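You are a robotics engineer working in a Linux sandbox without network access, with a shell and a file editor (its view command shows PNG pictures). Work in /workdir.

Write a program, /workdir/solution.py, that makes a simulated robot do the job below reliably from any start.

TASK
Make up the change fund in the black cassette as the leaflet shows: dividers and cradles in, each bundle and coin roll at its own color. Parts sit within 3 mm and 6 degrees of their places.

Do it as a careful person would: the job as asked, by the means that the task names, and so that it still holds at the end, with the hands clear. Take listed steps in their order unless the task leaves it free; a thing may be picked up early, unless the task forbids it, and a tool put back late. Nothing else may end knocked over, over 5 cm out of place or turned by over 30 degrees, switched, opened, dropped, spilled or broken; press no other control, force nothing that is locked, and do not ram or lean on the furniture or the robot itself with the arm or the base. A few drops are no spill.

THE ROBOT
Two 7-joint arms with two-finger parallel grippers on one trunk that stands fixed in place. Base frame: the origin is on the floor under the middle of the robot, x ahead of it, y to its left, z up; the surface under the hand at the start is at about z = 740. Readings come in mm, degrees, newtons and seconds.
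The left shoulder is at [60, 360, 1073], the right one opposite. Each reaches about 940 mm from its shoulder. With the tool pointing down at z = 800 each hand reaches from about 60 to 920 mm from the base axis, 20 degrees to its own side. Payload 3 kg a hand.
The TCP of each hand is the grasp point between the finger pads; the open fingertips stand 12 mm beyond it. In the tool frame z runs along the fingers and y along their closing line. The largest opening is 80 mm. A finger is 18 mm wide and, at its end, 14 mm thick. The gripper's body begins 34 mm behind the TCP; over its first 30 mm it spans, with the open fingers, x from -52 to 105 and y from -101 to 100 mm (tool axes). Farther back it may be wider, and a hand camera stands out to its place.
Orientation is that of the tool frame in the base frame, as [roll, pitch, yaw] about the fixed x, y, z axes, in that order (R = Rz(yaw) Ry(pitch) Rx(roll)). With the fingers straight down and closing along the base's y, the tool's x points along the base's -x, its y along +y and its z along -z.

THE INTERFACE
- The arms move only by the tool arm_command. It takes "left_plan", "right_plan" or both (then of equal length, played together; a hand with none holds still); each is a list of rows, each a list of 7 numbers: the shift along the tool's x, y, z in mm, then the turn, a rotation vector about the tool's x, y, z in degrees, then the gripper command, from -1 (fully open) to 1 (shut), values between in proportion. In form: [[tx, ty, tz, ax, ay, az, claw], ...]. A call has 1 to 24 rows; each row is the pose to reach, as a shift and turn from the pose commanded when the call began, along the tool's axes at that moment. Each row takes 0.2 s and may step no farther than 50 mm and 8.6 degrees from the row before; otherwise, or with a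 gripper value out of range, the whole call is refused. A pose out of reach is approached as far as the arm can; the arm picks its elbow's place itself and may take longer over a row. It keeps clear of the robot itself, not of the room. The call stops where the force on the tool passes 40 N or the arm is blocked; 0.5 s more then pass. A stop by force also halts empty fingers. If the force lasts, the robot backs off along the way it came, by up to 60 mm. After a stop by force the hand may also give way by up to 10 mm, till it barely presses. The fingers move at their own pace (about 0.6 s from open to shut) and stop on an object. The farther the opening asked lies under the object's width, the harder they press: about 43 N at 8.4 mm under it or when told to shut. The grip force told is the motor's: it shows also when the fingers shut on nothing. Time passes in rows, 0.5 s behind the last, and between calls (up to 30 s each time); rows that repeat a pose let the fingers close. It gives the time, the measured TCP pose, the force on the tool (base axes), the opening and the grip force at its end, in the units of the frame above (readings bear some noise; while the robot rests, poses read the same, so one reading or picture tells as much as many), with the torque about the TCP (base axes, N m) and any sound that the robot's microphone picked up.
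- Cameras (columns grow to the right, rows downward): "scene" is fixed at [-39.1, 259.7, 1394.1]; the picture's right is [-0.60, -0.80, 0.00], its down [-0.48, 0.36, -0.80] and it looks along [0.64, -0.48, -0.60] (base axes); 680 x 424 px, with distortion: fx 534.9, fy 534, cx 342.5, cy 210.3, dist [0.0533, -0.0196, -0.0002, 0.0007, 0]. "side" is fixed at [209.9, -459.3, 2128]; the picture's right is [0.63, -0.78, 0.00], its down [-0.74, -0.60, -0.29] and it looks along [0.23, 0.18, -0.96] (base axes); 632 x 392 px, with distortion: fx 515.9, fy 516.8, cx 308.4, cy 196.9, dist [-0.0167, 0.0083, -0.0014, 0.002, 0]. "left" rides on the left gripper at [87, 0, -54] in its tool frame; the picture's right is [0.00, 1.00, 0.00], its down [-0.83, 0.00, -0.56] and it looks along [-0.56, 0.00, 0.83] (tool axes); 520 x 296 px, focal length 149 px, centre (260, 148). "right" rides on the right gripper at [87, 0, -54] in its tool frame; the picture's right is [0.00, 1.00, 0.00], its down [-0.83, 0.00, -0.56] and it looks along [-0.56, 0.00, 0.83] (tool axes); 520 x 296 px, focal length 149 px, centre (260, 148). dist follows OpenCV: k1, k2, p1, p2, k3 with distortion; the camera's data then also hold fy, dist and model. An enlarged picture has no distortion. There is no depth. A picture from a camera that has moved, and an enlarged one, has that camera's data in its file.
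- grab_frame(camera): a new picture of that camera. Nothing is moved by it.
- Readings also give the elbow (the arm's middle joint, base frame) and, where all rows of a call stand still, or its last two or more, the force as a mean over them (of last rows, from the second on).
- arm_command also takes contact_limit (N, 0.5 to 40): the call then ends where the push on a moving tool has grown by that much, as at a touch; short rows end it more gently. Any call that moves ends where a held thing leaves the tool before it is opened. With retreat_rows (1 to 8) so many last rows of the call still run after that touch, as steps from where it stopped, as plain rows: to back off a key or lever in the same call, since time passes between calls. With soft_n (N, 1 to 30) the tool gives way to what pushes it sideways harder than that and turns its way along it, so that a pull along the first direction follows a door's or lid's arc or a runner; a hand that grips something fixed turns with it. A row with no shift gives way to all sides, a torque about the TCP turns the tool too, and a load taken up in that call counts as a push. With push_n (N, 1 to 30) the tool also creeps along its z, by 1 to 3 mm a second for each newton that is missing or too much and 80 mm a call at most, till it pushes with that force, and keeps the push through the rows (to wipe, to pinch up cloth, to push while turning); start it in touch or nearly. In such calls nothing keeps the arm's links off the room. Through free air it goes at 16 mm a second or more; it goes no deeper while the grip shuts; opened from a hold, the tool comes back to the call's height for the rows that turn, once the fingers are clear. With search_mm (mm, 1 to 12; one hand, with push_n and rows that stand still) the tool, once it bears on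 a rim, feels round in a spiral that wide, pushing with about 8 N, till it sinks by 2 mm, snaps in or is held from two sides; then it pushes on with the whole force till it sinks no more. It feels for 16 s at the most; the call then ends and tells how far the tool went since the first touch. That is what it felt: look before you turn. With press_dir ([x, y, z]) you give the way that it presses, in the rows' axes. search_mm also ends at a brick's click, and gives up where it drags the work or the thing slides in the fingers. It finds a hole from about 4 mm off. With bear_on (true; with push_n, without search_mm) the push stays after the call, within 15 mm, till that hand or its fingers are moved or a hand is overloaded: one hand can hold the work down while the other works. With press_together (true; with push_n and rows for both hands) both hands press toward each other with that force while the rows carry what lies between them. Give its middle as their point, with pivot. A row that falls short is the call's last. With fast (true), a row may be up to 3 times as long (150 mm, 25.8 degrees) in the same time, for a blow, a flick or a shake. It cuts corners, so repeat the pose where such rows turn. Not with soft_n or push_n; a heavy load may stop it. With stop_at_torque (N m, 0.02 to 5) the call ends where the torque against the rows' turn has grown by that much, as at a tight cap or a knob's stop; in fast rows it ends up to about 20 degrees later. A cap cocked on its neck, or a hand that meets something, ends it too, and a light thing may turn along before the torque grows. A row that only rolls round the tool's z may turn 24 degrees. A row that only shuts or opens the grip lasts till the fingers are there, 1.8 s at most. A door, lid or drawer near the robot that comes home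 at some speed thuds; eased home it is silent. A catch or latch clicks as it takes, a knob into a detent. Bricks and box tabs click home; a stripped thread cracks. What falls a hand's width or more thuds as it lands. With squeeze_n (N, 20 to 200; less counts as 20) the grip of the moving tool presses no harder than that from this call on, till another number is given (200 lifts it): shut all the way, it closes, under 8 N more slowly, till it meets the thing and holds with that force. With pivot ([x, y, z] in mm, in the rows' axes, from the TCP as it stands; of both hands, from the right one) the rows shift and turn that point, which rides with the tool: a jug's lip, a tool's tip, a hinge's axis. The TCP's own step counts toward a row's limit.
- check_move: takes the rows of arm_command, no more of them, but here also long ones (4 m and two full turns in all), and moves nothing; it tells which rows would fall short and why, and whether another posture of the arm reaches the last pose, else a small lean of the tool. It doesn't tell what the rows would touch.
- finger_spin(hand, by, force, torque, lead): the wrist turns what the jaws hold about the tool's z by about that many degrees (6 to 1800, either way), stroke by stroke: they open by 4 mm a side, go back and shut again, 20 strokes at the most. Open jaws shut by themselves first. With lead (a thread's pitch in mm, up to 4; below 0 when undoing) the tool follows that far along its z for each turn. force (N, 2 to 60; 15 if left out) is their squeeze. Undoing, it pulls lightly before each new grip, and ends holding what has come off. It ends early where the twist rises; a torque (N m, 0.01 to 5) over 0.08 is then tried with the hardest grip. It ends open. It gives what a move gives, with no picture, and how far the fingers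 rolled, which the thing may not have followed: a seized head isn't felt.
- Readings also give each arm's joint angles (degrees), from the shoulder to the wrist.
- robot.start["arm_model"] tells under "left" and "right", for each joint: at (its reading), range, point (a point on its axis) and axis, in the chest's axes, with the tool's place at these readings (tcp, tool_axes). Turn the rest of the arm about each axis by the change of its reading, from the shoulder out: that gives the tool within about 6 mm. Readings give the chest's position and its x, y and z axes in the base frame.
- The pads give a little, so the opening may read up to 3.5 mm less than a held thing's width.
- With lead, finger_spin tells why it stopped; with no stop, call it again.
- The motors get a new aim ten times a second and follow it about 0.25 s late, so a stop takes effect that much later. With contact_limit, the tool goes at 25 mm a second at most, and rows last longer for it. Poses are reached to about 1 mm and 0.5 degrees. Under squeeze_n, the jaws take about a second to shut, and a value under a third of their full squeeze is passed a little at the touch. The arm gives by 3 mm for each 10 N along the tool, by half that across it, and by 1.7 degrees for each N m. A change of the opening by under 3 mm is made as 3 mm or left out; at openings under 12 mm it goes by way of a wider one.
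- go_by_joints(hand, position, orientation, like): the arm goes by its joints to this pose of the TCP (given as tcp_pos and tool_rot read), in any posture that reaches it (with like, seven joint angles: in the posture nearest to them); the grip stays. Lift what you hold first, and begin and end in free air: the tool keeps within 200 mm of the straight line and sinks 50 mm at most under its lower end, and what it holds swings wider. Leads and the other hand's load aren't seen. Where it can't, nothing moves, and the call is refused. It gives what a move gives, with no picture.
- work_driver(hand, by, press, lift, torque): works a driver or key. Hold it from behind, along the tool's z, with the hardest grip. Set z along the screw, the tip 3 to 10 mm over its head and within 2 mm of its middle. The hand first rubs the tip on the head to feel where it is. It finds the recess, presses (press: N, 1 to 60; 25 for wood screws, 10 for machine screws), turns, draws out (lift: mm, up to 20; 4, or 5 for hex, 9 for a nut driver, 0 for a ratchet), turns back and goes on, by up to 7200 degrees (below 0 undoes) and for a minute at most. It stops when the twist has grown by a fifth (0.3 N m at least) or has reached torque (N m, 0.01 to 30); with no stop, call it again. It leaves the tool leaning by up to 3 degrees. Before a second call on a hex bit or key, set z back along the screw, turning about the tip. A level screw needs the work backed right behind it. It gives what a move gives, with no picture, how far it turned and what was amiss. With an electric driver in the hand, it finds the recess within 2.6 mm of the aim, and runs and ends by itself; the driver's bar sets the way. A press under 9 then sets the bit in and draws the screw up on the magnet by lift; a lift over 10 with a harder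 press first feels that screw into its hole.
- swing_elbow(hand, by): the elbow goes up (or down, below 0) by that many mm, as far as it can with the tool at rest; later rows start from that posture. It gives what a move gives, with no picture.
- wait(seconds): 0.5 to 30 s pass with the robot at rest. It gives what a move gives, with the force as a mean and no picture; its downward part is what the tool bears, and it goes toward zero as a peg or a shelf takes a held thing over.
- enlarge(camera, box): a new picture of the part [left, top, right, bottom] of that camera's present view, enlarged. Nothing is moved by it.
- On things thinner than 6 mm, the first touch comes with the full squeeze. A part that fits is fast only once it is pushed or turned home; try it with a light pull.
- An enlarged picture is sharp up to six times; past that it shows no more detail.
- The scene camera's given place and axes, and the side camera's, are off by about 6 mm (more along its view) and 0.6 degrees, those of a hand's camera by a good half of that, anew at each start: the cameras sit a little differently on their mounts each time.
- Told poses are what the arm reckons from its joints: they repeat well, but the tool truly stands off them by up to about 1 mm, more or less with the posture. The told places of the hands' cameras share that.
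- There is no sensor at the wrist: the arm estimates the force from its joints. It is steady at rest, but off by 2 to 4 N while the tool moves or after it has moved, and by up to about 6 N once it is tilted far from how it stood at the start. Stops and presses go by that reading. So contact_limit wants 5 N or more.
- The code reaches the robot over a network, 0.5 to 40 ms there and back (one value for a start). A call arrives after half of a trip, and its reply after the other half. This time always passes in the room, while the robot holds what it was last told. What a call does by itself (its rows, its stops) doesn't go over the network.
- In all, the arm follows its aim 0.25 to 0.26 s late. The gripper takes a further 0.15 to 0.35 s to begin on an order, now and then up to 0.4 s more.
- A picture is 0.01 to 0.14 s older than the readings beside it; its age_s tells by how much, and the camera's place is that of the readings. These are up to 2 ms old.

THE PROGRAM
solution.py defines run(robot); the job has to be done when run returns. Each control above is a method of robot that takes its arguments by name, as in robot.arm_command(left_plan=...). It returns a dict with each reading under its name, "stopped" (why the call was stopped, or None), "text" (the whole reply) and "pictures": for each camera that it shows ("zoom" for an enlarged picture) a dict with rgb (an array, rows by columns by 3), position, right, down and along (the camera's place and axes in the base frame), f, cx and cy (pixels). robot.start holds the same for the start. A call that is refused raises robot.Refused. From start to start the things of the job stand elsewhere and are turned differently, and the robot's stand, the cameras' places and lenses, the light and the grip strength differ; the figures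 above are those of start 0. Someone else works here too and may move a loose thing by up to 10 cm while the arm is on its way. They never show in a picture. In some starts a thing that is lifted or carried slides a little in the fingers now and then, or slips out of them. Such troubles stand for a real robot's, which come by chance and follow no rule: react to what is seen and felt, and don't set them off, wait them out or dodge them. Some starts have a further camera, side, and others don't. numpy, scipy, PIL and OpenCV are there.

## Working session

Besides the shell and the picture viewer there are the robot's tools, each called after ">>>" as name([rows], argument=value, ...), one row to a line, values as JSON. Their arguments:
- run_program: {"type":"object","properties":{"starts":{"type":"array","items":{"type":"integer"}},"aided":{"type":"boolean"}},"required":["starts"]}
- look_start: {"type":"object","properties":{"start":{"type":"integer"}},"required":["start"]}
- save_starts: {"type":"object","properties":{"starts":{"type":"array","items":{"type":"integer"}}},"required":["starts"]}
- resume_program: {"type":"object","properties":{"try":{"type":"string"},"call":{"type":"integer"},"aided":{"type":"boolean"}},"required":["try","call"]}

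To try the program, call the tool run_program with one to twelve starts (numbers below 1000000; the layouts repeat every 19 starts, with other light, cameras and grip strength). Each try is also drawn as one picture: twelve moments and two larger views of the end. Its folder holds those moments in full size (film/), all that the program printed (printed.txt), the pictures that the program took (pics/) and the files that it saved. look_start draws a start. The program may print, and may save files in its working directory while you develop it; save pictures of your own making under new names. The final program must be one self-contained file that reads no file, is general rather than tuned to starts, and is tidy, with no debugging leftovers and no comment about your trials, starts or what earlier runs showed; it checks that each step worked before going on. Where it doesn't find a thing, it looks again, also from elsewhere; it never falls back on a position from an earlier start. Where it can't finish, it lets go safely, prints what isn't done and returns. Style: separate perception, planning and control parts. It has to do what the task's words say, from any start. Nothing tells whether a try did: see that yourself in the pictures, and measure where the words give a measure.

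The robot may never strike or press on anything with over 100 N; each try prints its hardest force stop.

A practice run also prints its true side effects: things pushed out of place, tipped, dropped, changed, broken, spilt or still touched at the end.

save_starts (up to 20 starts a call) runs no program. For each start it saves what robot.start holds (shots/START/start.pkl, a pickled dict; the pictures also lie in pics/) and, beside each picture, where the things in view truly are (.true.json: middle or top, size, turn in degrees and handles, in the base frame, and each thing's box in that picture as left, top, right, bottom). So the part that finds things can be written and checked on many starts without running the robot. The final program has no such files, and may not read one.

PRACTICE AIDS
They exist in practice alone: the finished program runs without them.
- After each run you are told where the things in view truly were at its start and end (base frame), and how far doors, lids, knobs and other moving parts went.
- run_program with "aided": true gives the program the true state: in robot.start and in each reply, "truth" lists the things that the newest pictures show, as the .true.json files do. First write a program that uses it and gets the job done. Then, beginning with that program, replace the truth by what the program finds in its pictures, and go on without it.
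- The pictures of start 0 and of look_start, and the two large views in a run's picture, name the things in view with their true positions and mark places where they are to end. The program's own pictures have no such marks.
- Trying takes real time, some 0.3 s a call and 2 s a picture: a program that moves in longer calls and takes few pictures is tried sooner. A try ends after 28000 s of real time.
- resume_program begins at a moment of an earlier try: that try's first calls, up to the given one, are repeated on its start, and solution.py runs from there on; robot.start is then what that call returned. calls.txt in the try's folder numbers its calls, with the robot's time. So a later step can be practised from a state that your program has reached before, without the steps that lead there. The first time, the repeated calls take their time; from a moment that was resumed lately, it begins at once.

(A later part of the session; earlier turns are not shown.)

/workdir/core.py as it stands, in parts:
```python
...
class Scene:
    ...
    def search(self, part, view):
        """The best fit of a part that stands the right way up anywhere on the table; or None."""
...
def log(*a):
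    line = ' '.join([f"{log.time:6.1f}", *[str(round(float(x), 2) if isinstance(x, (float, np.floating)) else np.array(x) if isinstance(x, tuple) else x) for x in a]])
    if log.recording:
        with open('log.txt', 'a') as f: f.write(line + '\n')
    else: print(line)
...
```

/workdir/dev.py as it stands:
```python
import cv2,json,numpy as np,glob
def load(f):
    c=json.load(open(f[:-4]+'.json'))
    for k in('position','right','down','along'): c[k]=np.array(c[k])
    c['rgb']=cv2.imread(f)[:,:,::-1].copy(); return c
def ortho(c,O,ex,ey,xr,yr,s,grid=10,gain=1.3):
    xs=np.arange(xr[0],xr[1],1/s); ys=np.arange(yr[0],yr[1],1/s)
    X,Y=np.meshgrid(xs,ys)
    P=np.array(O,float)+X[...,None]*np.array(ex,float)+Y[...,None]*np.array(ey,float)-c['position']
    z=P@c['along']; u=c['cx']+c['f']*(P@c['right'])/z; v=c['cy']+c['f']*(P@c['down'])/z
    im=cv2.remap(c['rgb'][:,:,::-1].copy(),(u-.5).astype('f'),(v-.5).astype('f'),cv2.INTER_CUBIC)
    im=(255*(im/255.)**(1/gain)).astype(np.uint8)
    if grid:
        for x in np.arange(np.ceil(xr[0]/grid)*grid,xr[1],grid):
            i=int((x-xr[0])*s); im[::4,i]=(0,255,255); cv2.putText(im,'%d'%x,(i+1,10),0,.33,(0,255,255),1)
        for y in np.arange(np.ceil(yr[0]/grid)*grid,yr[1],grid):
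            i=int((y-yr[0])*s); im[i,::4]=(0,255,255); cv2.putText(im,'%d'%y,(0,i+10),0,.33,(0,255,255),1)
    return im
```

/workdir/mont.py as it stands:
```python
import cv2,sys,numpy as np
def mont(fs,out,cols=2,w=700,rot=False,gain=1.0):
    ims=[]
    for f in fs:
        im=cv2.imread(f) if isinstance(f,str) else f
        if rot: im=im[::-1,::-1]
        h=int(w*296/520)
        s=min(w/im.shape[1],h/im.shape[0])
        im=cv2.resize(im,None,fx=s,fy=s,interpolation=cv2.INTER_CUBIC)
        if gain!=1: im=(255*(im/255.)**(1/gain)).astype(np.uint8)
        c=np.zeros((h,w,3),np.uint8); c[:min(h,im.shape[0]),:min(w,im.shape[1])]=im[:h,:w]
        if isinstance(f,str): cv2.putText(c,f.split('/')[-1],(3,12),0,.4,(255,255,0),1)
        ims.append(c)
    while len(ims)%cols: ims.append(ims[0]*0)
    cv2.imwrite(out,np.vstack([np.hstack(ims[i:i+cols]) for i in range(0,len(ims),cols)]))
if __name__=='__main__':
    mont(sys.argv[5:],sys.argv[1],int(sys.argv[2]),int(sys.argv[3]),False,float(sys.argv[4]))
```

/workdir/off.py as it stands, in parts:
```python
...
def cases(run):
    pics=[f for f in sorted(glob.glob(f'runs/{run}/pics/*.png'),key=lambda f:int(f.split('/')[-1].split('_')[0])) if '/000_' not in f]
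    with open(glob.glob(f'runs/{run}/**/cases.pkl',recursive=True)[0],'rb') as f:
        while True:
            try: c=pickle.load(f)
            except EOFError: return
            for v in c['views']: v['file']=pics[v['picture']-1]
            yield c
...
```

>>> run_program(starts=[3010,3012,3013,3014,3015,3016,3017,3018,3019,3020], aided=true)

```text
start 3010: the program ran to its end; ended at 540 s after 417 calls; force stops 0; side effects: none; picture: runs/020_start3010/film.png
truly, at the start (base frame, mm): bill divider middle [611.0, -3.0, 767.0], turned 4.0 degrees; bill divider middle [609.0, 35.0, 767.0], turned 4.0 degrees; bill divider middle [606.0, 73.0, 767.0], turned 4.0 degrees; one dollar bundle middle [601.0, 149.0, 778.0], turned 4.0 degrees; five dollar bundle middle [596.0, 224.0, 778.0], turned 4.0 degrees; ten dollar bundle middle [604.0, 111.0, 778.0], turned 4.0 degrees; twenty dollar bundle middle [599.0, 186.0, 778.0], turned 4.0 degrees; red coin cradle middle [590.0, -565.0, 753.0], turned 126.0 degrees; penny roll middle [818.0, -472.0, 755.0], turned -84.0 degrees; blue coin cradle middle [535.0, -294.0, 753.0], turned -62.0 degrees; nickel roll middle [829.0, -575.0, 756.0], turned -84.0 degrees; green coin cradle middle [625.0, -683.0, 753.0], turned -148.0 degrees; dime roll middle [812.0, -420.0, 754.0], turned -84.0 degrees; orange coin cradle middle [668.0, -411.0, 753.0], turned -163.0 degrees; quarter roll middle [823.0, -522.0, 757.0], turned -84.0 degrees; bill rack middle [604.0, 111.0, 750.0], turned 4.0 degrees
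truly, at the end (base frame, mm): bill divider middle [725.0, -134.0, 770.0], turned 0.0 degrees; bill divider middle [725.0, -105.0, 770.0], turned 0.0 degrees; bill divider middle [725.0, -76.0, 770.0], turned 0.0 degrees; one dollar bundle middle [725.0, -61.0, 781.0], turned 0.0 degrees; five dollar bundle middle [724.0, -91.0, 781.0], turned 0.0 degrees; ten dollar bundle middle [725.0, -119.0, 781.0], turned 0.0 degrees; twenty dollar bundle middle [725.0, -148.0, 781.0], turned 0.0 degrees; red coin cradle middle [677.0, -207.0, 765.0], turned 90.0 degrees; penny roll middle [677.0, -207.0, 776.0], turned -90.0 degrees; blue coin cradle middle [677.0, -275.0, 765.0], turned -90.0 degrees; nickel roll middle [678.0, -274.0, 777.0], turned -90.0 degrees; green coin cradle middle [774.0, -207.0, 765.0], turned -90.0 degrees; dime roll middle [774.0, -206.0, 775.0], turned -90.0 degrees; orange coin cradle middle [774.0, -275.0, 765.0], turned -90.0 degrees; quarter roll middle [775.0, -275.0, 778.0], turned -90.0 degrees
The change fund is made up.

start 3012: the program ran to its end; ended at 482 s after 387 calls; force stops 0; side effects: none; picture: runs/020_start3012/film.png
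truly, at the start (base frame, mm): bill divider middle [609.0, 128.0, 767.0], turned 9.0 degrees; bill divider middle [603.0, 166.0, 767.0], turned 9.0 degrees; bill divider middle [597.0, 203.0, 767.0], turned 9.0 degrees; one dollar bundle middle [586.0, 279.0, 778.0], turned 9.0 degrees; five dollar bundle middle [574.0, 354.0, 778.0], turned 9.0 degrees; ten dollar bundle middle [591.0, 241.0, 778.0], turned 9.0 degrees; twenty dollar bundle middle [580.0, 316.0, 778.0], turned 9.0 degrees; red coin cradle middle [661.0, -496.0, 753.0], turned -116.0 degrees; penny roll middle [789.0, -316.0, 755.0], turned -90.0 degrees; blue coin cradle middle [623.0, -292.0, 753.0], turned -98.0 degrees; nickel roll middle [789.0, -419.0, 756.0], turned -90.0 degrees; green coin cradle middle [531.0, -441.0, 753.0], turned 138.0 degrees; dime roll middle [789.0, -264.0, 754.0], turned -90.0 degrees; orange coin cradle middle [645.0, -414.0, 753.0], turned -77.0 degrees; quarter roll middle [789.0, -367.0, 757.0], turned -90.0 degrees; bill rack middle [591.0, 241.0, 750.0], turned 9.0 degrees
truly, at the end (base frame, mm): bill divider middle [675.0, -5.0, 770.0], turned 0.0 degrees; bill divider middle [675.0, 25.0, 770.0], turned 0.0 degrees; bill divider middle [676.0, -34.0, 770.0], turned 0.0 degrees; one dollar bundle middle [674.0, 39.0, 781.0], turned 0.0 degrees; five dollar bundle middle [674.0, 10.0, 781.0], turned 0.0 degrees; ten dollar bundle middle [675.0, -19.0, 781.0], turned 0.0 degrees; twenty dollar bundle middle [674.0, -48.0, 781.0], turned 0.0 degrees; red coin cradle middle [627.0, -106.0, 765.0], turned -90.0 degrees; penny roll middle [627.0, -106.0, 776.0], turned -90.0 degrees; blue coin cradle middle [627.0, -174.0, 765.0], turned -90.0 degrees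; nickel roll middle [628.0, -175.0, 777.0], turned -90.0 degrees; green coin cradle middle [724.0, -106.0, 765.0], turned 90.0 degrees; dime roll middle [724.0, -106.0, 775.0], turned -90.0 degrees; orange coin cradle middle [724.0, -175.0, 765.0], turned -90.0 degrees; quarter roll middle [724.0, -174.0, 778.0], turned -90.0 degrees; bill rack middle [591.0, 241.0, 750.0], turned 9.0 degrees
The change fund is made up.

start 3013: the program ran to its end; ended at 481 s after 390 calls; force stops 0; side effects: none; picture: runs/020_start3013/film.png
truly, at the start (base frame, mm): bill divider middle [653.0, 99.0, 767.0], turned -16.0 degrees; bill divider middle [664.0, 136.0, 767.0], turned -16.0 degrees; bill divider middle [674.0, 172.0, 767.0], turned -16.0 degrees; one dollar bundle middle [696.0, 245.0, 778.0], turned -16.0 degrees; five dollar bundle middle [717.0, 318.0, 778.0], turned -16.0 degrees; ten dollar bundle middle [685.0, 209.0, 778.0], turned -16.0 degrees; twenty dollar bundle middle [706.0, 282.0, 778.0], turned -16.0 degrees; red coin cradle middle [506.0, -492.0, 753.0], turned -58.0 degrees; penny roll middle [731.0, -401.0, 755.0], turned -113.0 degrees; blue coin cradle middle [535.0, -314.0, 753.0], turned -83.0 degrees; nickel roll middle [691.0, -496.0, 756.0], turned -113.0 degrees; green coin cradle middle [597.0, -620.0, 753.0], turned 50.0 degrees; dime roll middle [750.0, -353.0, 754.0], turned -113.0 degrees; orange coin cradle middle [382.0, -360.0, 753.0], turned 109.0 degrees; quarter roll middle [711.0, -448.0, 757.0], turned -113.0 degrees; change fund cassette middle [625.0, -130.0, 761.0], turned -90.0 degrees
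truly, at the end (base frame, mm): bill divider middle [626.0, -84.0, 770.0], turned 0.0 degrees; bill divider middle [625.0, -26.0, 770.0], turned 0.0 degrees; bill divider middle [625.0, -54.0, 770.0], turned 0.0 degrees; one dollar bundle middle [626.0, -11.0, 781.0], turned 0.0 degrees; five dollar bundle middle [625.0, -40.0, 781.0], turned 0.0 degrees; ten dollar bundle middle [625.0, -70.0, 781.0], turned 0.0 degrees; twenty dollar bundle middle [625.0, -98.0, 781.0], turned 0.0 degrees; red coin cradle middle [577.0, -157.0, 765.0], turned -90.0 degrees; penny roll middle [578.0, -157.0, 776.0], turned -90.0 degrees; blue coin cradle middle [577.0, -225.0, 765.0], turned -90.0 degrees; nickel roll middle [577.0, -225.0, 777.0], turned -90.0 degrees; green coin cradle middle [673.0, -157.0, 765.0], turned 90.0 degrees; dime roll middle [674.0, -156.0, 775.0], turned -90.0 degrees; orange coin cradle middle [674.0, -225.0, 765.0], turned 90.0 degrees; quarter roll middle [673.0, -224.0, 778.0], turned -90.0 degrees; coin roll rest middle [720.0, -425.0, 744.0], turned -113.0 degrees
The change fund is made up.

start 3014: the program ran to its end; ended at 501 s after 406 calls; force stops 0; side effects: none; picture: runs/020_start3014/film.png
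truly, at the start (base frame, mm): bill divider middle [620.0, 49.0, 767.0], turned -15.0 degrees; bill divider middle [630.0, 86.0, 767.0], turned -15.0 degrees; bill divider middle [640.0, 122.0, 767.0], turned -15.0 degrees; one dollar bundle middle [659.0, 196.0, 778.0], turned -15.0 degrees; five dollar bundle middle [679.0, 269.0, 778.0], turned -15.0 degrees; ten dollar bundle middle [650.0, 159.0, 778.0], turned -15.0 degrees; twenty dollar bundle middle [669.0, 232.0, 778.0], turned -15.0 degrees; red coin cradle middle [431.0, -426.0, 753.0], turned 56.0 degrees; penny roll middle [724.0, -484.0, 755.0], turned -101.0 degrees; blue coin cradle middle [576.0, -377.0, 753.0], turned -93.0 degrees; nickel roll middle [703.0, -586.0, 756.0], turned -101.0 degrees; green coin cradle middle [368.0, -596.0, 753.0], turned -153.0 degrees; dime roll middle [734.0, -434.0, 754.0], turned -101.0 degrees; orange coin cradle middle [592.0, -463.0, 753.0], turned -69.0 degrees; quarter roll middle [714.0, -534.0, 757.0], turned -101.0 degrees; bill rack middle [650.0, 159.0, 750.0], turned -15.0 degrees
truly, at the end (base frame, mm): bill divider middle [626.0, -134.0, 770.0], turned 0.0 degrees; bill divider middle [626.0, -105.0, 770.0], turned 0.0 degrees; bill divider middle [626.0, -76.0, 770.0], turned 0.0 degrees; one dollar bundle middle [625.0, -61.0, 781.0], turned 0.0 degrees; five dollar bundle middle [624.0, -90.0, 781.0], turned 0.0 degrees; ten dollar bundle middle [624.0, -119.0, 781.0], turned 0.0 degrees; twenty dollar bundle middle [625.0, -147.0, 781.0], turned 0.0 degrees; red coin cradle middle [577.0, -207.0, 765.0], turned 90.0 degrees; penny roll middle [577.0, -206.0, 776.0], turned -90.0 degrees; blue coin cradle middle [576.0, -275.0, 765.0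], turned -90.0 degrees; nickel roll middle [577.0, -275.0, 777.0], turned -90.0 degrees; green coin cradle middle [673.0, -206.0, 765.0], turned -90.0 degrees; dime roll middle [673.0, -207.0, 775.0], turned -90.0 degrees; orange coin cradle middle [674.0, -274.0, 765.0], turned -90.0 degrees; quarter roll middle [674.0, -274.0, 778.0], turned -90.0 degrees; coin roll rest middle [718.0, -511.0, 744.0], turned -101.0 degrees
The change fund is made up.

start 3015: the program ran to its end; ended at 665 s after 498 calls; force stops 0; side effects: none; picture: runs/020_start3015/film.png
truly, at the start (base frame, mm): bill divider middle [589.0, 123.0, 767.0], turned -11.0 degrees; bill divider middle [666.0, 74.0, 762.0], turned 0.0 degrees; bill divider middle [603.0, 198.0, 767.0], turned -11.0 degrees; one dollar bundle middle [617.0, 273.0, 778.0], turned -11.0 degrees; five dollar bundle middle [631.0, 347.0, 778.0], turned -11.0 degrees; ten dollar bundle middle [610.0, 235.0, 778.0], turned -11.0 degrees; twenty dollar bundle middle [624.0, 310.0, 778.0], turned -11.0 degrees; red coin cradle middle [426.0, -320.0, 753.0], turned -154.0 degrees; penny roll middle [799.0, -349.0, 755.0], turned -94.0 degrees; blue coin cradle middle [498.0, -220.0, 753.0], turned 107.0 degrees; nickel roll middle [793.0, -453.0, 756.0], turned -94.0 degrees; green coin cradle middle [610.0, -475.0, 753.0], turned 143.0 degrees; dime roll middle [802.0, -298.0, 754.0], turned -94.0 degrees; orange coin cradle middle [543.0, -311.0, 753.0], turned -59.0 degrees; quarter roll middle [796.0, -400.0, 757.0], turned -94.0 degrees; bill rack middle [610.0, 235.0, 750.0], turned -11.0 degrees
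truly, at the end (base frame, mm): bill divider middle [674.0, -5.0, 770.0], turned 0.0 degrees; bill divider middle [674.0, -34.0, 770.0], turned 0.0 degrees; bill divider middle [675.0, 24.0, 770.0], turned 0.0 degrees; one dollar bundle middle [673.0, 39.0, 781.0], turned 0.0 degrees; five dollar bundle middle [674.0, 11.0, 781.0], turned 0.0 degrees; ten dollar bundle middle [674.0, -18.0, 781.0], turned 0.0 degrees; twenty dollar bundle middle [675.0, -47.0, 781.0], turned 0.0 degrees; red coin cradle middle [627.0, -107.0, 765.0], turned -90.0 degrees; penny roll middle [627.0, -106.0, 776.0], turned -90.0 degrees; blue coin cradle middle [627.0, -175.0, 765.0], turned 90.0 degrees; nickel roll middle [628.0, -174.0, 777.0], turned -90.0 degrees; green coin cradle middle [724.0, -106.0, 765.0], turned 90.0 degrees; dime roll middle [725.0, -105.0, 775.0], turned -90.0 degrees; orange coin cradle middle [724.0, -174.0, 765.0], turned -90.0 degrees; quarter roll middle [724.0, -174.0, 778.0], turned -90.0 degrees; bill rack middle [610.0, 235.0, 750.0], turned -11.0 degrees
The divider: the fingers missed it.
The green cradle: it slipped out of the fingers.
The change fund is made up.

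start 3016: the program ran to its end; ended at 485 s after 392 calls; force stops 0; side effects: none; picture: runs/020_start3016/film.png
truly, at the start (base frame, mm): bill divider middle [728.0, 113.0, 767.0], turned 7.0 degrees; bill divider middle [723.0, 150.0, 767.0], turned 7.0 degrees; bill divider middle [718.0, 188.0, 767.0], turned 7.0 degrees; one dollar bundle middle [709.0, 264.0, 778.0], turned 7.0 degrees; five dollar bundle middle [699.0, 339.0, 778.0], turned 7.0 degrees; ten dollar bundle middle [713.0, 226.0, 778.0], turned 7.0 degrees; twenty dollar bundle middle [704.0, 301.0, 778.0], turned 7.0 degrees; red coin cradle middle [634.0, -447.0, 753.0], turned 94.0 degrees; penny roll middle [815.0, -317.0, 755.0], turned -95.0 degrees; blue coin cradle middle [546.0, -183.0, 753.0], turned -91.0 degrees; nickel roll middle [806.0, -421.0, 756.0], turned -95.0 degrees; green coin cradle middle [621.0, -550.0, 753.0], turned 104.0 degrees; dime roll middle [820.0, -266.0, 754.0], turned -95.0 degrees; orange coin cradle middle [592.0, -326.0, 753.0], turned -62.0 degrees; quarter roll middle [811.0, -368.0, 757.0], turned -95.0 degrees; bill rack middle [713.0, 226.0, 750.0], turned 7.0 degrees
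truly, at the end (base frame, mm): bill divider middle [725.0, -5.0, 770.0], turned 0.0 degrees; bill divider middle [725.0, 25.0, 770.0], turned 0.0 degrees; bill divider middle [725.0, -33.0, 770.0], turned 0.0 degrees; one dollar bundle middle [725.0, 39.0, 781.0], turned 0.0 degrees; five dollar bundle middle [725.0, 10.0, 781.0], turned 0.0 degrees; ten dollar bundle middle [725.0, -19.0, 781.0], turned 0.0 degrees; twenty dollar bundle middle [725.0, -48.0, 781.0], turned 0.0 degrees; red coin cradle middle [677.0, -106.0, 765.0], turned 90.0 degrees; penny roll middle [677.0, -107.0, 776.0], turned -90.0 degrees; blue coin cradle middle [677.0, -175.0, 765.0], turned -90.0 degrees; nickel roll middle [677.0, -174.0, 777.0], turned -90.0 degrees; green coin cradle middle [773.0, -107.0, 765.0], turned 90.0 degrees; dime roll middle [772.0, -106.0, 775.0], turned -90.0 degrees; orange coin cradle middle [773.0, -174.0, 765.0], turned -90.0 degrees; quarter roll middle [773.0, -174.0, 778.0], turned -90.0 degrees
The change fund is made up.

start 3017: the program ran to its end; ended at 699 s after 509 calls; force stops 0; side effects: none; picture: runs/020_start3017/film.png
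truly, at the start (base frame, mm): bill divider middle [744.0, 9.0, 767.0], turned 18.0 degrees; bill divider middle [732.0, 45.0, 767.0], turned 18.0 degrees; bill divider middle [720.0, 81.0, 767.0], turned 18.0 degrees; one dollar bundle middle [697.0, 153.0, 778.0], turned 18.0 degrees; five dollar bundle middle [674.0, 226.0, 778.0], turned 18.0 degrees; ten dollar bundle middle [709.0, 117.0, 778.0], turned 18.0 degrees; twenty dollar bundle middle [685.0, 190.0, 778.0], turned 18.0 degrees; red coin cradle middle [750.0, -567.0, 753.0], turned -90.0 degrees; penny roll middle [874.0, -469.0, 755.0], turned -80.0 degrees; blue coin cradle middle [601.0, -395.0, 753.0], turned 132.0 degrees; nickel roll middle [892.0, -571.0, 756.0], turned -80.0 degrees; green coin cradle middle [689.0, -662.0, 753.0], turned -66.0 degrees; dime roll middle [866.0, -418.0, 754.0], turned -80.0 degrees; orange coin cradle middle [729.0, -432.0, 753.0], turned -84.0 degrees; quarter roll middle [883.0, -519.0, 757.0], turned -80.0 degrees; bill rack middle [709.0, 117.0, 750.0], turned 18.0 degrees
truly, at the end (base frame, mm): bill divider middle [775.0, -154.0, 770.0], turned 0.0 degrees; bill divider middle [775.0, -184.0, 770.0], turned 0.0 degrees; bill divider middle [775.0, -125.0, 770.0], turned 0.0 degrees; one dollar bundle middle [775.0, -112.0, 781.0], turned 0.0 degrees; five dollar bundle middle [774.0, -140.0, 781.0], turned 0.0 degrees; ten dollar bundle middle [774.0, -169.0, 781.0], turned 0.0 degrees; twenty dollar bundle middle [775.0, -197.0, 781.0], turned 0.0 degrees; red coin cradle middle [727.0, -257.0, 765.0], turned -90.0 degrees; penny roll middle [727.0, -256.0, 776.0], turned -90.0 degrees; blue coin cradle middle [727.0, -325.0, 765.0], turned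 90.0 degrees; nickel roll middle [727.0, -325.0, 777.0], turned -90.0 degrees; green coin cradle middle [823.0, -257.0, 765.0], turned -90.0 degrees; dime roll middle [824.0, -256.0, 775.0], turned -90.0 degrees; orange coin cradle middle [824.0, -325.0, 765.0], turned -90.0 degrees; quarter roll middle [825.0, -326.0, 778.0], turned -90.0 degrees
The divider: it slipped out of the fingers.
The blue cradle: it slipped out of the fingers.
The blue roll: it cannot be put in as it is held.
The change fund is made up.

start 3018: the program ran to its end; ended at 535 s after 420 calls; force stops 0; side effects: none; picture: runs/020_start3018/film.png
truly, at the start (base frame, mm): bill divider middle [663.0, 58.0, 767.0], turned -11.0 degrees; bill divider middle [671.0, 95.0, 767.0], turned -11.0 degrees; bill divider middle [678.0, 132.0, 767.0], turned -11.0 degrees; one dollar bundle middle [692.0, 207.0, 778.0], turned -11.0 degrees; five dollar bundle middle [706.0, 282.0, 778.0], turned -11.0 degrees; ten dollar bundle middle [685.0, 170.0, 778.0], turned -11.0 degrees; twenty dollar bundle middle [699.0, 244.0, 778.0], turned -11.0 degrees; red coin cradle middle [585.0, -500.0, 753.0], turned 178.0 degrees; penny roll middle [757.0, -380.0, 755.0], turned -67.0 degrees; blue coin cradle middle [500.0, -288.0, 753.0], turned -95.0 degrees; nickel roll middle [798.0, -475.0, 756.0], turned -67.0 degrees; green coin cradle middle [560.0, -619.0, 753.0], turned -108.0 degrees; dime roll middle [737.0, -332.0, 754.0], turned -67.0 degrees; orange coin cradle middle [485.0, -407.0, 753.0], turned 117.0 degrees; quarter roll middle [777.0, -427.0, 757.0], turned -67.0 degrees; bill rack middle [685.0, 170.0, 750.0], turned -11.0 degrees
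truly, at the end (base frame, mm): bill divider middle [675.0, -26.0, 770.0], turned 0.0 degrees; bill divider middle [675.0, -84.0, 770.0], turned 0.0 degrees; bill divider middle [676.0, -55.0, 770.0], turned 0.0 degrees; one dollar bundle middle [674.0, -11.0, 781.0], turned 0.0 degrees; five dollar bundle middle [675.0, -39.0, 781.0], turned 0.0 degrees; ten dollar bundle middle [675.0, -69.0, 781.0], turned 0.0 degrees; twenty dollar bundle middle [674.0, -98.0, 781.0], turned 0.0 degrees; red coin cradle middle [627.0, -157.0, 765.0], turned -90.0 degrees; penny roll middle [628.0, -157.0, 776.0], turned -90.0 degrees; blue coin cradle middle [627.0, -225.0, 765.0], turned -90.0 degrees; nickel roll middle [627.0, -225.0, 777.0], turned -90.0 degrees; green coin cradle middle [724.0, -157.0, 765.0], turned -90.0 degrees; dime roll middle [723.0, -156.0, 775.0], turned -90.0 degrees; orange coin cradle middle [724.0, -225.0, 765.0], turned 90.0 degrees; quarter roll middle [724.0, -225.0, 778.0], turned -90.0 degrees; coin roll rest middle [767.0, -404.0, 744.0], turned -67.0 degrees
The divider: it does not seem to sit right.
The change fund is made up.

start 3019: the program ran to its end; ended at 500 s after 394 calls; force stops 0; side effects: none; picture: runs/020_start3019/film.png
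truly, at the start (base frame, mm): bill divider middle [635.0, 113.0, 767.0], turned 4.0 degrees; bill divider middle [632.0, 151.0, 767.0], turned 4.0 degrees; bill divider middle [630.0, 189.0, 767.0], turned 4.0 degrees; one dollar bundle middle [624.0, 265.0, 778.0], turned 4.0 degrees; five dollar bundle middle [619.0, 341.0, 778.0], turned 4.0 degrees; ten dollar bundle middle [627.0, 227.0, 778.0], turned 4.0 degrees; twenty dollar bundle middle [622.0, 303.0, 778.0], turned 4.0 degrees; red coin cradle middle [452.0, -431.0, 753.0], turned 72.0 degrees; penny roll middle [745.0, -366.0, 755.0], turned -94.0 degrees; blue coin cradle middle [456.0, -205.0, 753.0], turned 73.0 degrees; nickel roll middle [738.0, -469.0, 756.0], turned -94.0 degrees; green coin cradle middle [601.0, -527.0, 753.0], turned -157.0 degrees; dime roll middle [748.0, -314.0, 754.0], turned -94.0 degrees; orange coin cradle middle [605.0, -293.0, 753.0], turned -102.0 degrees; quarter roll middle [742.0, -417.0, 757.0], turned -94.0 degrees; change fund cassette middle [625.0, -80.0, 761.0], turned -90.0 degrees
truly, at the end (base frame, mm): bill divider middle [625.0, -5.0, 770.0], turned 0.0 degrees; bill divider middle [624.0, 24.0, 770.0], turned 0.0 degrees; bill divider middle [625.0, -34.0, 770.0], turned 0.0 degrees; one dollar bundle middle [624.0, 39.0, 781.0], turned 0.0 degrees; five dollar bundle middle [624.0, 10.0, 781.0], turned 0.0 degrees; ten dollar bundle middle [626.0, -19.0, 781.0], turned 0.0 degrees; twenty dollar bundle middle [624.0, -48.0, 781.0], turned 0.0 degrees; red coin cradle middle [577.0, -107.0, 765.0], turned 90.0 degrees; penny roll middle [578.0, -107.0, 776.0], turned -90.0 degrees; blue coin cradle middle [577.0, -175.0, 765.0], turned 90.0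 degrees; nickel roll middle [578.0, -175.0, 777.0], turned -90.0 degrees; green coin cradle middle [674.0, -107.0, 765.0], turned -90.0 degrees; dime roll middle [674.0, -106.0, 775.0], turned -90.0 degrees; orange coin cradle middle [674.0, -175.0, 765.0], turned -90.0 degrees; quarter roll middle [675.0, -174.0, 778.0], turned -90.0 degrees; coin roll rest middle [743.0, -392.0, 744.0], turned -94.0 degrees
The change fund is made up.

start 3020: the program ran to its end; ended at 511 s after 411 calls; force stops 0; side effects: none; picture: runs/020_start3020/film.png
truly, at the start (base frame, mm): bill divider middle [600.0, 53.0, 767.0], turned -3.0 degrees; bill divider middle [602.0, 91.0, 767.0], turned -3.0 degrees; bill divider middle [604.0, 129.0, 767.0], turned -3.0 degrees; one dollar bundle middle [608.0, 205.0, 778.0], turned -3.0 degrees; five dollar bundle middle [611.0, 281.0, 778.0], turned -3.0 degrees; ten dollar bundle middle [606.0, 167.0, 778.0], turned -3.0 degrees; twenty dollar bundle middle [609.0, 243.0, 778.0], turned -3.0 degrees; red coin cradle middle [513.0, -371.0, 753.0], turned -144.0 degrees; penny roll middle [763.0, -394.0, 755.0], turned -87.0 degrees; blue coin cradle middle [658.0, -321.0, 753.0], turned -90.0 degrees; nickel roll middle [769.0, -497.0, 756.0], turned -87.0 degrees; green coin cradle middle [526.0, -640.0, 753.0], turned 25.0 degrees; dime roll middle [760.0, -342.0, 754.0], turned -87.0 degrees; orange coin cradle middle [623.0, -414.0, 753.0], turned 55.0 degrees; quarter roll middle [766.0, -445.0, 757.0], turned -87.0 degrees; bill rack middle [606.0, 167.0, 750.0], turned -3.0 degrees
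truly, at the end (base frame, mm): bill divider middle [675.0, -26.0, 770.0], turned 0.0 degrees; bill divider middle [674.0, -55.0, 770.0], turned 0.0 degrees; bill divider middle [676.0, -84.0, 770.0], turned 0.0 degrees; one dollar bundle middle [675.0, -11.0, 781.0], turned 0.0 degrees; five dollar bundle middle [675.0, -40.0, 781.0], turned 0.0 degrees; ten dollar bundle middle [675.0, -68.0, 781.0], turned 0.0 degrees; twenty dollar bundle middle [675.0, -98.0, 781.0], turned 0.0 degrees; red coin cradle middle [627.0, -157.0, 765.0], turned -90.0 degrees; penny roll middle [627.0, -157.0, 776.0], turned -90.0 degrees; blue coin cradle middle [627.0, -225.0, 765.0], turned -90.0 degrees; nickel roll middle [628.0, -224.0, 777.0], turned -90.0 degrees; green coin cradle middle [723.0, -156.0, 765.0], turned 90.0 degrees; dime roll middle [722.0, -155.0, 775.0], turned -90.0 degrees; orange coin cradle middle [724.0, -224.0, 765.0], turned 90.0 degrees; quarter roll middle [723.0, -225.0, 778.0], turned -90.0 degrees; coin roll rest middle [764.0, -420.0, 744.0], turned -87.0 degrees
The blue cradle: it is not where it was seen.
The change fund is made up.
```

```bash
cd /workdir; python3 odd.py 020 | cut -c1-170; grep -c unwind runs/020*/log.txt; python3 - <<'EOF'
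import glob,re,numpy as np
for f in sorted(glob.glob('runs/020*/log.txt')):
    J={'left':[],'right':[]}
    for l in open(f):
        if 'posture' in l:
            J[l.split()[2]].append(np.array(re.search(r'\[(.*)\]',l).group(1).split(),float))
    print(f[5:19],*[(s,np.abs(np.array(J[s])[:,[0,2,4]]).max(0)) for s in J])
EOF
```

```text
##### runs/020_start3010
   64.1 survey divider q=0.56 c=0.92 [608.5 33.6 767. -0. -0.1 3.8] ERR [-0.5 -1.4 -0. ] yaw -0 tilt 0
   64.1 survey divider q=0.61 c=1.00 [600.7 68.2 767.1 0.3 0.1 3.3] ERR [-5.3 -4.8 0.1] yaw -1 tilt 0
   64.1 survey divider q=0.60 c=0.91 [602.2 -9.4 766.6 -0.1 -0.2 4.1] ERR [-8.8 -6.4 -0.4] yaw 0 tilt 0
64.1 == divider
   94.3 astray [-0.3 0.27 -5.06 -0.09 -0.25 -0.13] F [-1.2 -1. 6.8]
   94.3 sunk [0.37 0.23 2.06 0.09 -0.25 0.13]
   100.1 result divider [2.27 1.17]
135.3 == divider
   173.5 astray [-0.55 0.47 -4.27 0.06 -0.12 0.15] F [-2.9 -0.7 5.2]
178.9 == orange cradle
   198.7 sunk [0.52 0.28 6.62 -0.16 -0.29 0.11]
211.3 == green cradle
   232.6 sunk [0.33 -0.34 6.62 0.04 -0.13 -0.17]
##### runs/020_start3012
63.5 == divider
   84.3 astray [-0.72 0.14 -4.09 -0.03 -0.03 -0.23] F [-2.8 -0.5 8.9]
266.4 == green roll
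   288.1 result green roll [2.48 0.29]
##### runs/020_start3013
   52.1 survey orange cradle q=0.39 c=0.50 [714.8 -438.9 753.1 0.1 0.2 -18.6] ERR [332.8 -78.9 0.1] yaw 52 tilt 0
   58.2 survey orange cradle None
##### runs/020_start3014
   51.5 survey green cradle q=0.34 c=0.38 [718.7 -418.1 753. 0.1 0. -2. ] ERR [350.7 177.9 -0. ] yaw -29 tilt 0
   57.8 survey green cradle None
68.3 == divider
   85.2 in hand 0.9 [0. -0.3 4.3 0. -0.4 0.1] ERR [0.6 0.1 1.7] yaw 0 tilt 0
   91.7 astray [-0.13 -0.5 -4.45 0.02 -0.01 -0.02] F [-3.3 2.3 7.5]
122.3 == divider
   144.8 astray [-0.54 -0.33 -3.97 -0.21 -0.04 0.02] F [-2.8 2. 5. ]
150.1 == orange cradle
   170.4 in hand 0.93 [0.4 -0.3 0.7 -0. -3.9 0.1] ERR [-0.5 0.1 -1.5] yaw 90 tilt 4
180.0 == green cradle
   199.7 in hand 0.95 [-0.7 -0.2 0.3 0. -3.7 -0.1] ERR [-0.1 -0.3 -1.5] yaw -90 tilt 4
280.6 == green roll
   294.1 in hand 0.79 [3.8 -0.2 -1.6 0. -0.5 -0.2] ERR [-3.5 0.4 0.5] yaw -90 tilt 90
   297.5 sunk [-0.8 0.43 6.83 -0.1 -0.65 -0.03]
   301.4 in hand 0.83 [-3.9 -0.1 3. -0. -3.5 -0.1] ERR [0.3 -0.1 -3.2] yaw -89 tilt 97
359.7 == blue bundle
   379.1 in hand 0.97 [0.2 -0.1 7.2 -0.1 0.5 0.1] ERR [0.3 0.6 0.3] yaw 0 tilt 0
445.5 == purple bundle
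   468.1 sunk [0.17 -0.05 4.53 -0.04 0.05 -0.1 ]
##### runs/020_start3015
   53.1 survey red cradle q=0.50 c=0.50 [793.3 -338.3 752.4 0.4 0.7 -2.7] ERR [367.3 -18.3 -0.6] yaw -29 tilt 0
   53.1 survey blue roll q=0.82 c=0.90 [780.2 -450.9 755.8 -0. 0.1 -1.9] ERR [-12.8 2.1 -0.2] yaw -88 tilt 90
   59.0 survey red cradle None
   68.6 survey divider q=0.84 c=0.84 [664.8 77.7 766.8 0. 0.1 -0.3] ERR [-1.2 3.7 4.8] yaw -0 tilt 0
122.7 == divider
   126.2 pick left [64. 0. 26.01] [-0.12 0. -0.99] cost 11.1 opening 28.0
   130.9 track divider q=0.76 c=1.00 [-0.5 0.5 0.9 0.8 0.2 -0.1] ERR [-0.3 0.4 3. ] yaw -0 tilt 0
   136.0 astray [-0.81 0.01 -5.07 0.09 -0.54 -0.02] F [-1. 3.3 7.5]
   138.7 astray [0.75 0.17 5.8 -0.19 0.4 -0.11] F [-0.6 0.4 -2.3]
   138.7 SETBACK the fingers missed it
   152.3 way up [507, 715, 715, 713, 715, 67, 711]
   152.3 way up [490, 622, 569, 609, 564, 613, 568]
   152.3 explored divider q=0.75 c=0.89 [665.5 73.2 761.6 -0.2 -0.1 -1.1] ERR [-0.5 0.2 -0.4] yaw -0 tilt 0
   180.3 way up [1189, 730, 732, 732, 734, 734, 734]
   180.3 examined divider [665.4 73.4 761.8 0.1 0.1 -1.1] ERR [-0.6 0.4 -0.2] yaw -0 tilt 0
   180.3 push [768.44 71.4 778.6 ] [652.46 73.6 778.6 ]
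   226.9 way up [527, 727, 720, 730, 722, 705, 722]
   226.9 way up [726, 523, 525, 521, 525, 523, 523]
   226.9 explored divider q=0.79 c=0.88 [555.4 76.1 761.4 -0.1 0. 179. ] ERR [-0.6 1.1 -0.6] yaw 0 tilt 0
   255.2 way up [1087, 705, 705, 705, 705, 706, 706]
   255.2 examined divider [555.4 75.9 761.2 -0.2 -0.1 179. ] ERR [-0.6 0.9 -0.8] yaw 0 tilt 0
313.3 == green cradle
   325.9 stop: stopped in row 8 (right hand): the held thing left the tool; the commanded pose is now the measured one miss [51.16 -139.41 -7.83 -0.1 -0.
   325.9 DROP green cradle [674.29 -256.73 812.17]
   327.0 SETBACK it slipped out of the fingers
   339.3 way up [730, 297, 329, 329, 329, 327, 327]
   339.3 explored green cradle q=0.92 c=1.00 [652. -336.4 752.2 0.1 0. 33.6] ERR [0. -0.4 -0.8] yaw -89 tilt 0
   357.5 way up [856, 334, 406, 417, 404, 415, 404]
   357.5 examined green cradle [651.9 -336.2 751.9 0.1 -0.2 33.5] ERR [-0.1 -0.2 -1.1] yaw -89 tilt 0
##### runs/020_start3016
   53.1 survey orange roll q=0.80 c=1.00 [805.3 -367.9 757.3 -0. 0. -5.9] ERR [-5.7 0.1 0.3] yaw 89 tilt 90
89.9 == divider
   115.0 result divider [2.54 1.54]
425.5 == purple bundle
   470.1 FINAL green roll [2.35 1.47]
##### runs/020_start3017
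63.6 == divider
   90.7 sunk [-0.12 0.15 29.38 0.06 -0.28 0.02]
105.1 == divider
   105.1 pick right [0. 0. 26.01] [0.12 0. -0.99] cost 3.1 opening 15.0
133.9 == divider
   146.2 stop: stopped in row 5 (right hand): the held thing left the tool; the commanded pose is now the measured one miss [-0.12 -0.05 3.96 0.16 0.05 -
   146.2 DROP divider [732.79 45.23 853.56]
   147.3 SETBACK it slipped out of the fingers
   165.3 way up [564, 854, 854, 856, 854, 837, 857]
   165.3 explored divider q=0.87 c=0.89 [733.3 44.9 764.9 0.1 0.1 18. ] ERR [0.3 -0.1 -2.1] yaw 0 tilt 0
   191.4 track divider q=0.87 c=0.87 [-0. -0.1 -0.5 -0. -0.2 0.1] ERR [0.2 -0.2 -2.6] yaw 0 tilt 0
   191.4 way up [1083, 643, 629, 645, 634, 645, 632]
   191.4 examined divider [733.2 44.8 764.4 0.1 -0.1 18.1] ERR [0.2 -0.2 -2.6] yaw 0 tilt 0
   221.9 astray [-0.45 0.15 -4.01 -0.03 -0.13 0.11] F [-3.7 -2.2 7.4]
276.8 == blue cradle
   288.8 stop: stopped in row 7 (right hand): the held thing left the tool; the commanded pose is now the measured one miss [21.75 -8.67 2.61 0.06 0.32 -
   288.8 DROP blue cradle [705.58 -336.26 807.74]
   289.9 SETBACK it slipped out of the fingers
   302.3 way up [549, 145, 276, 276, 278, 278, 278]
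   302.3 way up [549, 145, 276, 276, 278, 278, 278]
   302.3 explored blue cradle q=0.80 c=1.00 [658. -353.7 769.7 -9.2 -19.1 28.5] ERR [1. 0.3 0.7] yaw -87 tilt 21
   326.4 way up [674, 165, 277, 273, 275, 273, 287]
   326.4 examined blue cradle [657.8 -353.8 769.8 -9.8 -18.8 28.5] ERR [0.8 0.2 0.8] yaw -86 tilt 21
   347.0 sunk [-0.33 0.55 6.18 -0.19 -0.18 -0.16]
   351.2 in hand 0.93 [0.7 0.4 0.6 0. -3.8 0. ] ERR [0.9 0.5 0.8] yaw -90 tilt 4
416.0 == green roll
   416.0 pick right [0. 0. 9.81] [0.12 0. -0.99] cost 3.1 opening 34.4
439.2 == blue roll
   439.2 pick right [0. 0. 10.14] [0.57 0. -0.82] cost 5.9 opening 37.7
   459.0 in hand 0.66 [8.1 0.3 13.5 0. 24.9 0.2] ERR [-2.9 0.1 -14.8] yaw -90 tilt 91
   459.0 SETBACK it cannot be put in as it is held
   459.0 set down [490. -120. 787.86]
   481.9 way up [309]
   481.9 explored blue roll q=0.89 c=1.00 [456.1 -115.7 751.2 56.9 -0.2 175.7] ERR [0.1 0.3 0.2] yaw 90 tilt 90
   501.6 way up [359]
   501.6 examined blue roll [456.1 -115.7 751.3 -0.7 -0.3 175.8] ERR [0.1 0.3 0.3] yaw 90 tilt 90
615.4 == yellow bundle
   632.3 in hand 0.96 [0.4 0.1 4.9 0.1 -0.5 -0. ] ERR [1.4 0.2 0.8] yaw 0 tilt 1
##### runs/020_start3018
   28.2 leaflet q=0.66 c=0.66 [915.9 -89.7 740.3 0.3 31.1 -4.6]
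   63.0 survey divider q=0.55 c=1.00 [670.4 96.1 767. -0. 0. -10.6] ERR [-0.6 1.1 -0. ] yaw 0 tilt 0
90.0 == divider
   115.5 track divider q=0.82 c=1.00 [-5.4 -0.1 0.9 -0.2 -0.4 0. ] ERR [-5.5 0.5 1.6] yaw 0 tilt 0
   115.5 SETBACK it does not seem to sit right
   128.8 way up [622, 689, 728, 686, 730, 695, 735]
   128.8 explored divider q=0.72 c=0.81 [674.2 -25.5 769.4 -0. 0. -180. ] ERR [-0.8 0.5 -0.6] yaw 0 tilt 0
   157.2 way up [1177, 767, 771, 769, 771, 772, 773]
   157.2 examined divider [674.2 -25.7 769.3 -0.1 0. -180. ] ERR [-0.8 0.3 -0.7] yaw 0 tilt 0
157.2 == divider
   182.4 sunk [0.14 -0.2 2.56 0.02 -0.36 0.23]
   188.0 result divider [2.66 0.9 ]
320.1 == green roll
   323.8 track green roll q=0.91 c=0.87 [6.6 3.5 -1.1 0.4 -0.7 2.4] ERR [3. 0.5 -1. ] yaw -90 tilt 90
##### runs/020_start3019
   54.5 survey orange roll q=0.88 c=1.00 [736.9 -415.7 757.1 -0. 0.1 -3.6] ERR [-5.1 1.3 0.1] yaw -90 tilt 90
   54.5 survey blue roll q=0.78 c=0.88 [727.5 -465.8 755.8 -0. 0.1 -0.8] ERR [-10.5 3.2 -0.2] yaw -87 tilt 90
##### runs/020_start3020
61.7 == divider
   84.7 astray [-0.26 -0.6 -4.15 0. 0.07 -0.03] F [-1.1 0.8 6.2]
90.2 == divider
   109.6 astray [-0.37 -0.37 -4.31 0. -0.06 0.05] F [-4.2 1.6 7.5]
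195.8 == blue cradle
   199.8 track blue cradle q=0.16 c=0.35 [0.4 0.2 -1.3 0.1 -0.6 1. ] ERR [62.3 -5.8 -1.3] yaw -89 tilt 0
   199.8 SETBACK it is not where it was seen
   212.2 way up [594, 313, 313, 313, 313, 313, 311]
   212.2 explored blue cradle q=0.82 c=1.00 [593.4 -315.1 752.4 -0.5 -0.3 -179.5] ERR [-0.6 -0.1 -0.6] yaw -90 tilt 0
   230.5 way up [756, 54, 325, 316, 325, 316, 323]
   230.5 examined blue cradle [593.4 -315.1 752.5 -0. -0.3 -179.4] ERR [-0.6 -0.1 -0.5] yaw -89 tilt 0
301.9 == green roll
   316.0 in hand 0.77 [-2.9 -0.4 1.5 0. -0.9 -0.2] ERR [3. -0.6 -1.9] yaw -90 tilt 91
455.7 == purple bundle
   500.5 FINAL green roll [2.75 0.86]
runs/020_start3010/log.txt:0
runs/020_start3012/log.txt:0
runs/020_start3013/log.txt:0
runs/020_start3014/log.txt:0
runs/020_start3015/log.txt:0
runs/020_start3016/log.txt:0
runs/020_start3017/log.txt:0
runs/020_start3018/log.txt:0
runs/020_start3019/log.txt:0
runs/020_start3020/log.txt:0
020_start3010/ ('left', array([38., 16., 15.])) ('right', array([21., 22., 16.]))
020_start3012/ ('left', array([32., 20., 16.])) ('right', array([25., 24., 10.]))
020_start3013/ ('left', array([38., 20., 16.])) ('right', array([20., 17.,  8.]))
020_start3014/ ('left', array([42., 20., 15.])) ('right', array([18., 21.,  9.]))
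020_start3015/ ('left', array([32., 35., 40.])) ('right', array([24., 25., 14.]))
020_start3016/ ('left', array([32., 18., 16.])) ('right', array([22., 19., 11.]))
020_start3017/ ('left', array([36., 16., 17.])) ('right', array([52., 27., 29.]))
020_start3018/ ('left', array([35., 22., 25.])) ('right', array([20., 20.,  9.]))
020_start3019/ ('left', array([35., 19., 14.])) ('right', array([24., 21.,  9.]))
020_start3020/ ('left', array([37., 17., 15.])) ('right', array([18., 17., 14.]))
```

```bash
cd /workdir; cat acc.py; python3 - <<'EOF'
from off import *
c=list(cases('020_start3020'))[-1]
for t in c['truth']: print({k:v for k,v in t.items() if k!='box'})
EOF
```

```text
import sys,glob,re,numpy as np
np.set_printoptions(precision=2,suppress=True,linewidth=200)
res={}
for run in sorted(sum((glob.glob(f'runs/{a}*') for a in sys.argv[1:]),[])):
    if run.endswith('015_start14') or run.endswith('015_start2'): continue
    L=open(run+'/log.txt').read().splitlines(); nums=lambda l,i:np.array(re.findall(r'\[([^]]*)\]',l)[i].split(),float)
    for i,l in enumerate(L):
        if ' result ' in l and 'ERR' in L[i-1]:
            kind=re.search(r'(divider|cradle|roll|bundle)',l).group(1)
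            sunk=[m for m in L[i-8:i] if ' sunk ' in m]
            res.setdefault(kind,[]).append(np.r_[nums(l,0),nums(L[i-1],1),nums(sunk[-1],0)[:3] if sunk else [0,0,0]])
for k,v in res.items():
    v=np.array(v); print(k,len(v),'cols: dist ang | err xyz | sunk xyz'); print('  mean',v.mean(0)); print('  std ',v.std(0)); print('  max ',np.abs(v).max(0))
{'name': 'bill divider', 'centre': [675.0, -26.0, 770.0], 'size': [176.0, 12.0, 44.0], 'yaw': 0.0, 'tilt': 0, 'foot_top_z': [748.0, 792.0]}
{'name': 'bill divider', 'centre': [674.0, -55.0, 770.0], 'size': [176.0, 12.0, 44.0], 'yaw': 0.0, 'tilt': 0, 'foot_top_z': [748.0, 792.0]}
{'name': 'bill divider', 'centre': [676.0, -84.0, 770.0], 'size': [176.0, 12.0, 44.0], 'yaw': 0.0, 'tilt': 0, 'foot_top_z': [748.0, 792.0]}
{'name': 'one dollar bundle', 'centre': [675.0, -11.0, 781.0], 'size': [156.0, 11.0, 66.0], 'yaw': 0.0, 'tilt': 0, 'foot_top_z': [748.0, 814.0]}
{'name': 'five dollar bundle', 'centre': [675.0, -40.0, 781.0], 'size': [156.0, 11.0, 66.0], 'yaw': 0.0, 'tilt': 0, 'foot_top_z': [748.0, 814.0]}
{'name': 'ten dollar bundle', 'centre': [675.0, -68.0, 781.0], 'size': [156.0, 11.0, 66.0], 'yaw': 0.0, 'tilt': 0, 'foot_top_z': [748.0, 814.0]}
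{'name': 'twenty dollar bundle', 'centre': [675.0, -98.0, 781.0], 'size': [156.0, 11.0, 66.0], 'yaw': 0.0, 'tilt': 0, 'foot_top_z': [748.0, 814.0]}
{'name': 'red coin cradle', 'centre': [627.0, -157.0, 765.0], 'size': [40.0, 90.0, 26.0], 'yaw': -90.0, 'tilt': 0, 'foot_top_z': [752.0, 778.0]}
{'name': 'penny roll', 'centre': [627.0, -157.0, 776.0], 'size': [20.0, 20.0, 77.0], 'yaw': -90.0, 'tilt': 90, 'foot_top_z': [765.0, 787.0]}
{'name': 'blue coin cradle', 'centre': [627.0, -225.0, 765.0], 'size': [40.0, 90.0, 26.0], 'yaw': -90.0, 'tilt': 0, 'foot_top_z': [752.0, 778.0]}
{'name': 'nickel roll', 'centre': [628.0, -224.0, 777.0], 'size': [22.0, 22.0, 79.0], 'yaw': -90.0, 'tilt': 90, 'foot_top_z': [764.0, 789.0]}
{'name': 'green coin cradle', 'centre': [723.0, -156.0, 765.0], 'size': [40.0, 90.0, 26.0], 'yaw': 90.0, 'tilt': 0, 'foot_top_z': [752.0, 778.0]}
{'name': 'dime roll', 'centre': [722.0, -155.0, 775.0], 'size': [18.0, 18.0, 69.0], 'yaw': -90.0, 'tilt': 90, 'foot_top_z': [764.0, 786.0]}
{'name': 'orange coin cradle', 'centre': [724.0, -224.0, 765.0], 'size': [40.0, 90.0, 26.0], 'yaw': 90.0, 'tilt': 0, 'foot_top_z': [752.0, 778.0]}
{'name': 'quarter roll', 'centre': [723.0, -224.0, 778.0], 'size': [25.0, 25.0, 71.0], 'yaw': -90.0, 'tilt': 90, 'foot_top_z': [764.0, 793.0]}
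{'name': 'change fund cassette', 'centre': [675.0, -130.0, 761.0], 'size': [270.0, 200.0, 42.0], 'yaw': -90.0, 'tilt': 0, 'foot_top_z': [740.0, 782.0]}
```

```bash
cd /workdir; cat > fin.py <<'EOF'
import sys,glob,pickle,numpy as np
np.set_printoptions(precision=2,suppress=True,linewidth=200)
NOM={'one':(0,118.5),'five':(0,89.5),'ten':(0,60.5),'twenty':(0,31.5),'red':(-48.5,-27),'penny':(-48.5,-27),'blue':(-48.5,-95),'nickel':(-48.5,-95),'green':(48.5,-27),'dime':(48.5,-27),'orange':(48.5,-95),'quarter':(48.5,-95)}
R={}
for run in sorted(sum((glob.glob(f'runs/{a}*') for a in sys.argv[1:]),[])):
    with open(run+'/cases.pkl','rb') as f:
        while True:
            try: c=pickle.load(f)
            except EOFError: break
    T=c['truth']
    cas=[t for t in T if 'cassette' in t['name']]
    if not cas: continue
    o=np.array(cas[0]['centre'][:2])
    for t in T:
        k=t['name'].split()[0]
        if k in NOM and 'rest' not in t['name']: R.setdefault(t['name'],[]).append(np.array(t['centre'][:2])-o-NOM[k])
        if t['name']=='bill divider':
            d=np.array(t['centre'][:2])-o; R.setdefault(t['name'],[]).append(d-(0,min((46,75,104),key=lambda y:abs(y-d[1]))))
for k,v in R.items():
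    v=np.array(v); d=np.linalg.norm(v,axis=1); print(f'{k:22}',len(v),'mean',v.mean(0),'std',v.std(0),'min',v.min(0),'max',v.max(0),'worst',np.sort(d)[-3:])
EOF
python3 fin.py 016 017 020; python3 acc.py 016 017 020
```

```text
bill divider           63 mean [0.06 0.21] std [0.53 0.4 ] min [-1.  0.] max [1. 1.] worst [1.41 1.41 1.41]
one dollar bundle      21 mean [-0.48  0.5 ] std [0.66 0.44] min [-2.  -0.5] max [1.  1.5] worst [1.8  1.8  2.06]
five dollar bundle     21 mean [-0.67  0.6 ] std [0.47 0.53] min [-1.  -0.5] max [0.  1.5] worst [1.8 1.8 1.8]
ten dollar bundle      21 mean [-0.43  0.6 ] std [0.58 0.53] min [-1.  -0.5] max [1.  1.5] worst [1.8 1.8 1.8]
twenty dollar bundle   21 mean [-0.33  0.74] std [0.47 0.43] min [-1.   0.5] max [0.  1.5] worst [1.5 1.5 1.8]
red coin cradle        21 mean [0.45 0.33] std [0.21 0.47] min [-0.5  0. ] max [0.5 1. ] worst [1.12 1.12 1.12]
penny roll             21 mean [1.02 0.33] std [0.5  0.64] min [ 0.5 -1. ] max [1.5 1. ] worst [1.8 1.8 1.8]
blue coin cradle       21 mean [0.4  0.05] std [0.29 0.21] min [-0.5  0. ] max [0.5 1. ] worst [0.5  0.5  1.12]
nickel roll            21 mean [0.98 0.24] std [0.59 0.61] min [-0.5 -1. ] max [1.5 1. ] worst [1.8 1.8 1.8]
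green coin cradle      21 mean [0.07 0.43] std [0.49 0.49] min [-0.5  0. ] max [0.5 1. ] worst [1.12 1.12 1.12]
dime roll              21 mean [-0.07  1.  ] std [1.   0.76] min [-1.5 -1. ] max [1.5 2. ] worst [2.5 2.5 2.5]
orange coin cradle     21 mean [0.36 0.33] std [0.35 0.47] min [-0.5  0. ] max [0.5 1. ] worst [1.12 1.12 1.12]
quarter roll           21 mean [0.55 0.62] std [0.72 0.72] min [-0.5 -1. ] max [1.5 2. ] worst [1.8  1.8  2.06]
divider 77 cols: dist ang | err xyz | sunk xyz
  mean [ 1.29  0.61  0.19 -0.03  0.6   0.44 -0.16  1.01]
  std  [0.5  0.49 0.62 0.49 0.64 0.26 0.27 0.39]
  max  [2.73 2.17 2.6  1.2  2.5  0.98 0.77 2.56]
cradle 104 cols: dist ang | err xyz | sunk xyz
  mean [ 0.45  0.23  0.09 -0.22 -0.52  0.46  0.1   0.1 ]
  std  [0.17 0.12 0.43 0.57 0.53 0.25 0.27 0.23]
  max  [0.88 0.85 1.1  1.7  1.8  1.08 0.81 0.86]
roll 104 cols: dist ang | err xyz | sunk xyz
  mean [ 1.14  0.67 -0.04 -0.17  0.26  0.33  0.06 -0.04]
  std  [0.46 0.2  0.62 0.65 0.83 0.32 0.26 0.41]
  max  [2.5  1.08 1.5  2.   2.5  1.35 0.72 1.43]
bundle 103 cols: dist ang | err xyz | sunk xyz
  mean [ 0.69  0.24  0.41 -0.09 -0.33  0.55 -0.16  0.32]
  std  [0.31 0.09 0.53 0.55 0.42 0.4  0.32 0.55]
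  max  [1.44 0.56 1.9  1.3  1.2  1.65 0.97 4.53]
```

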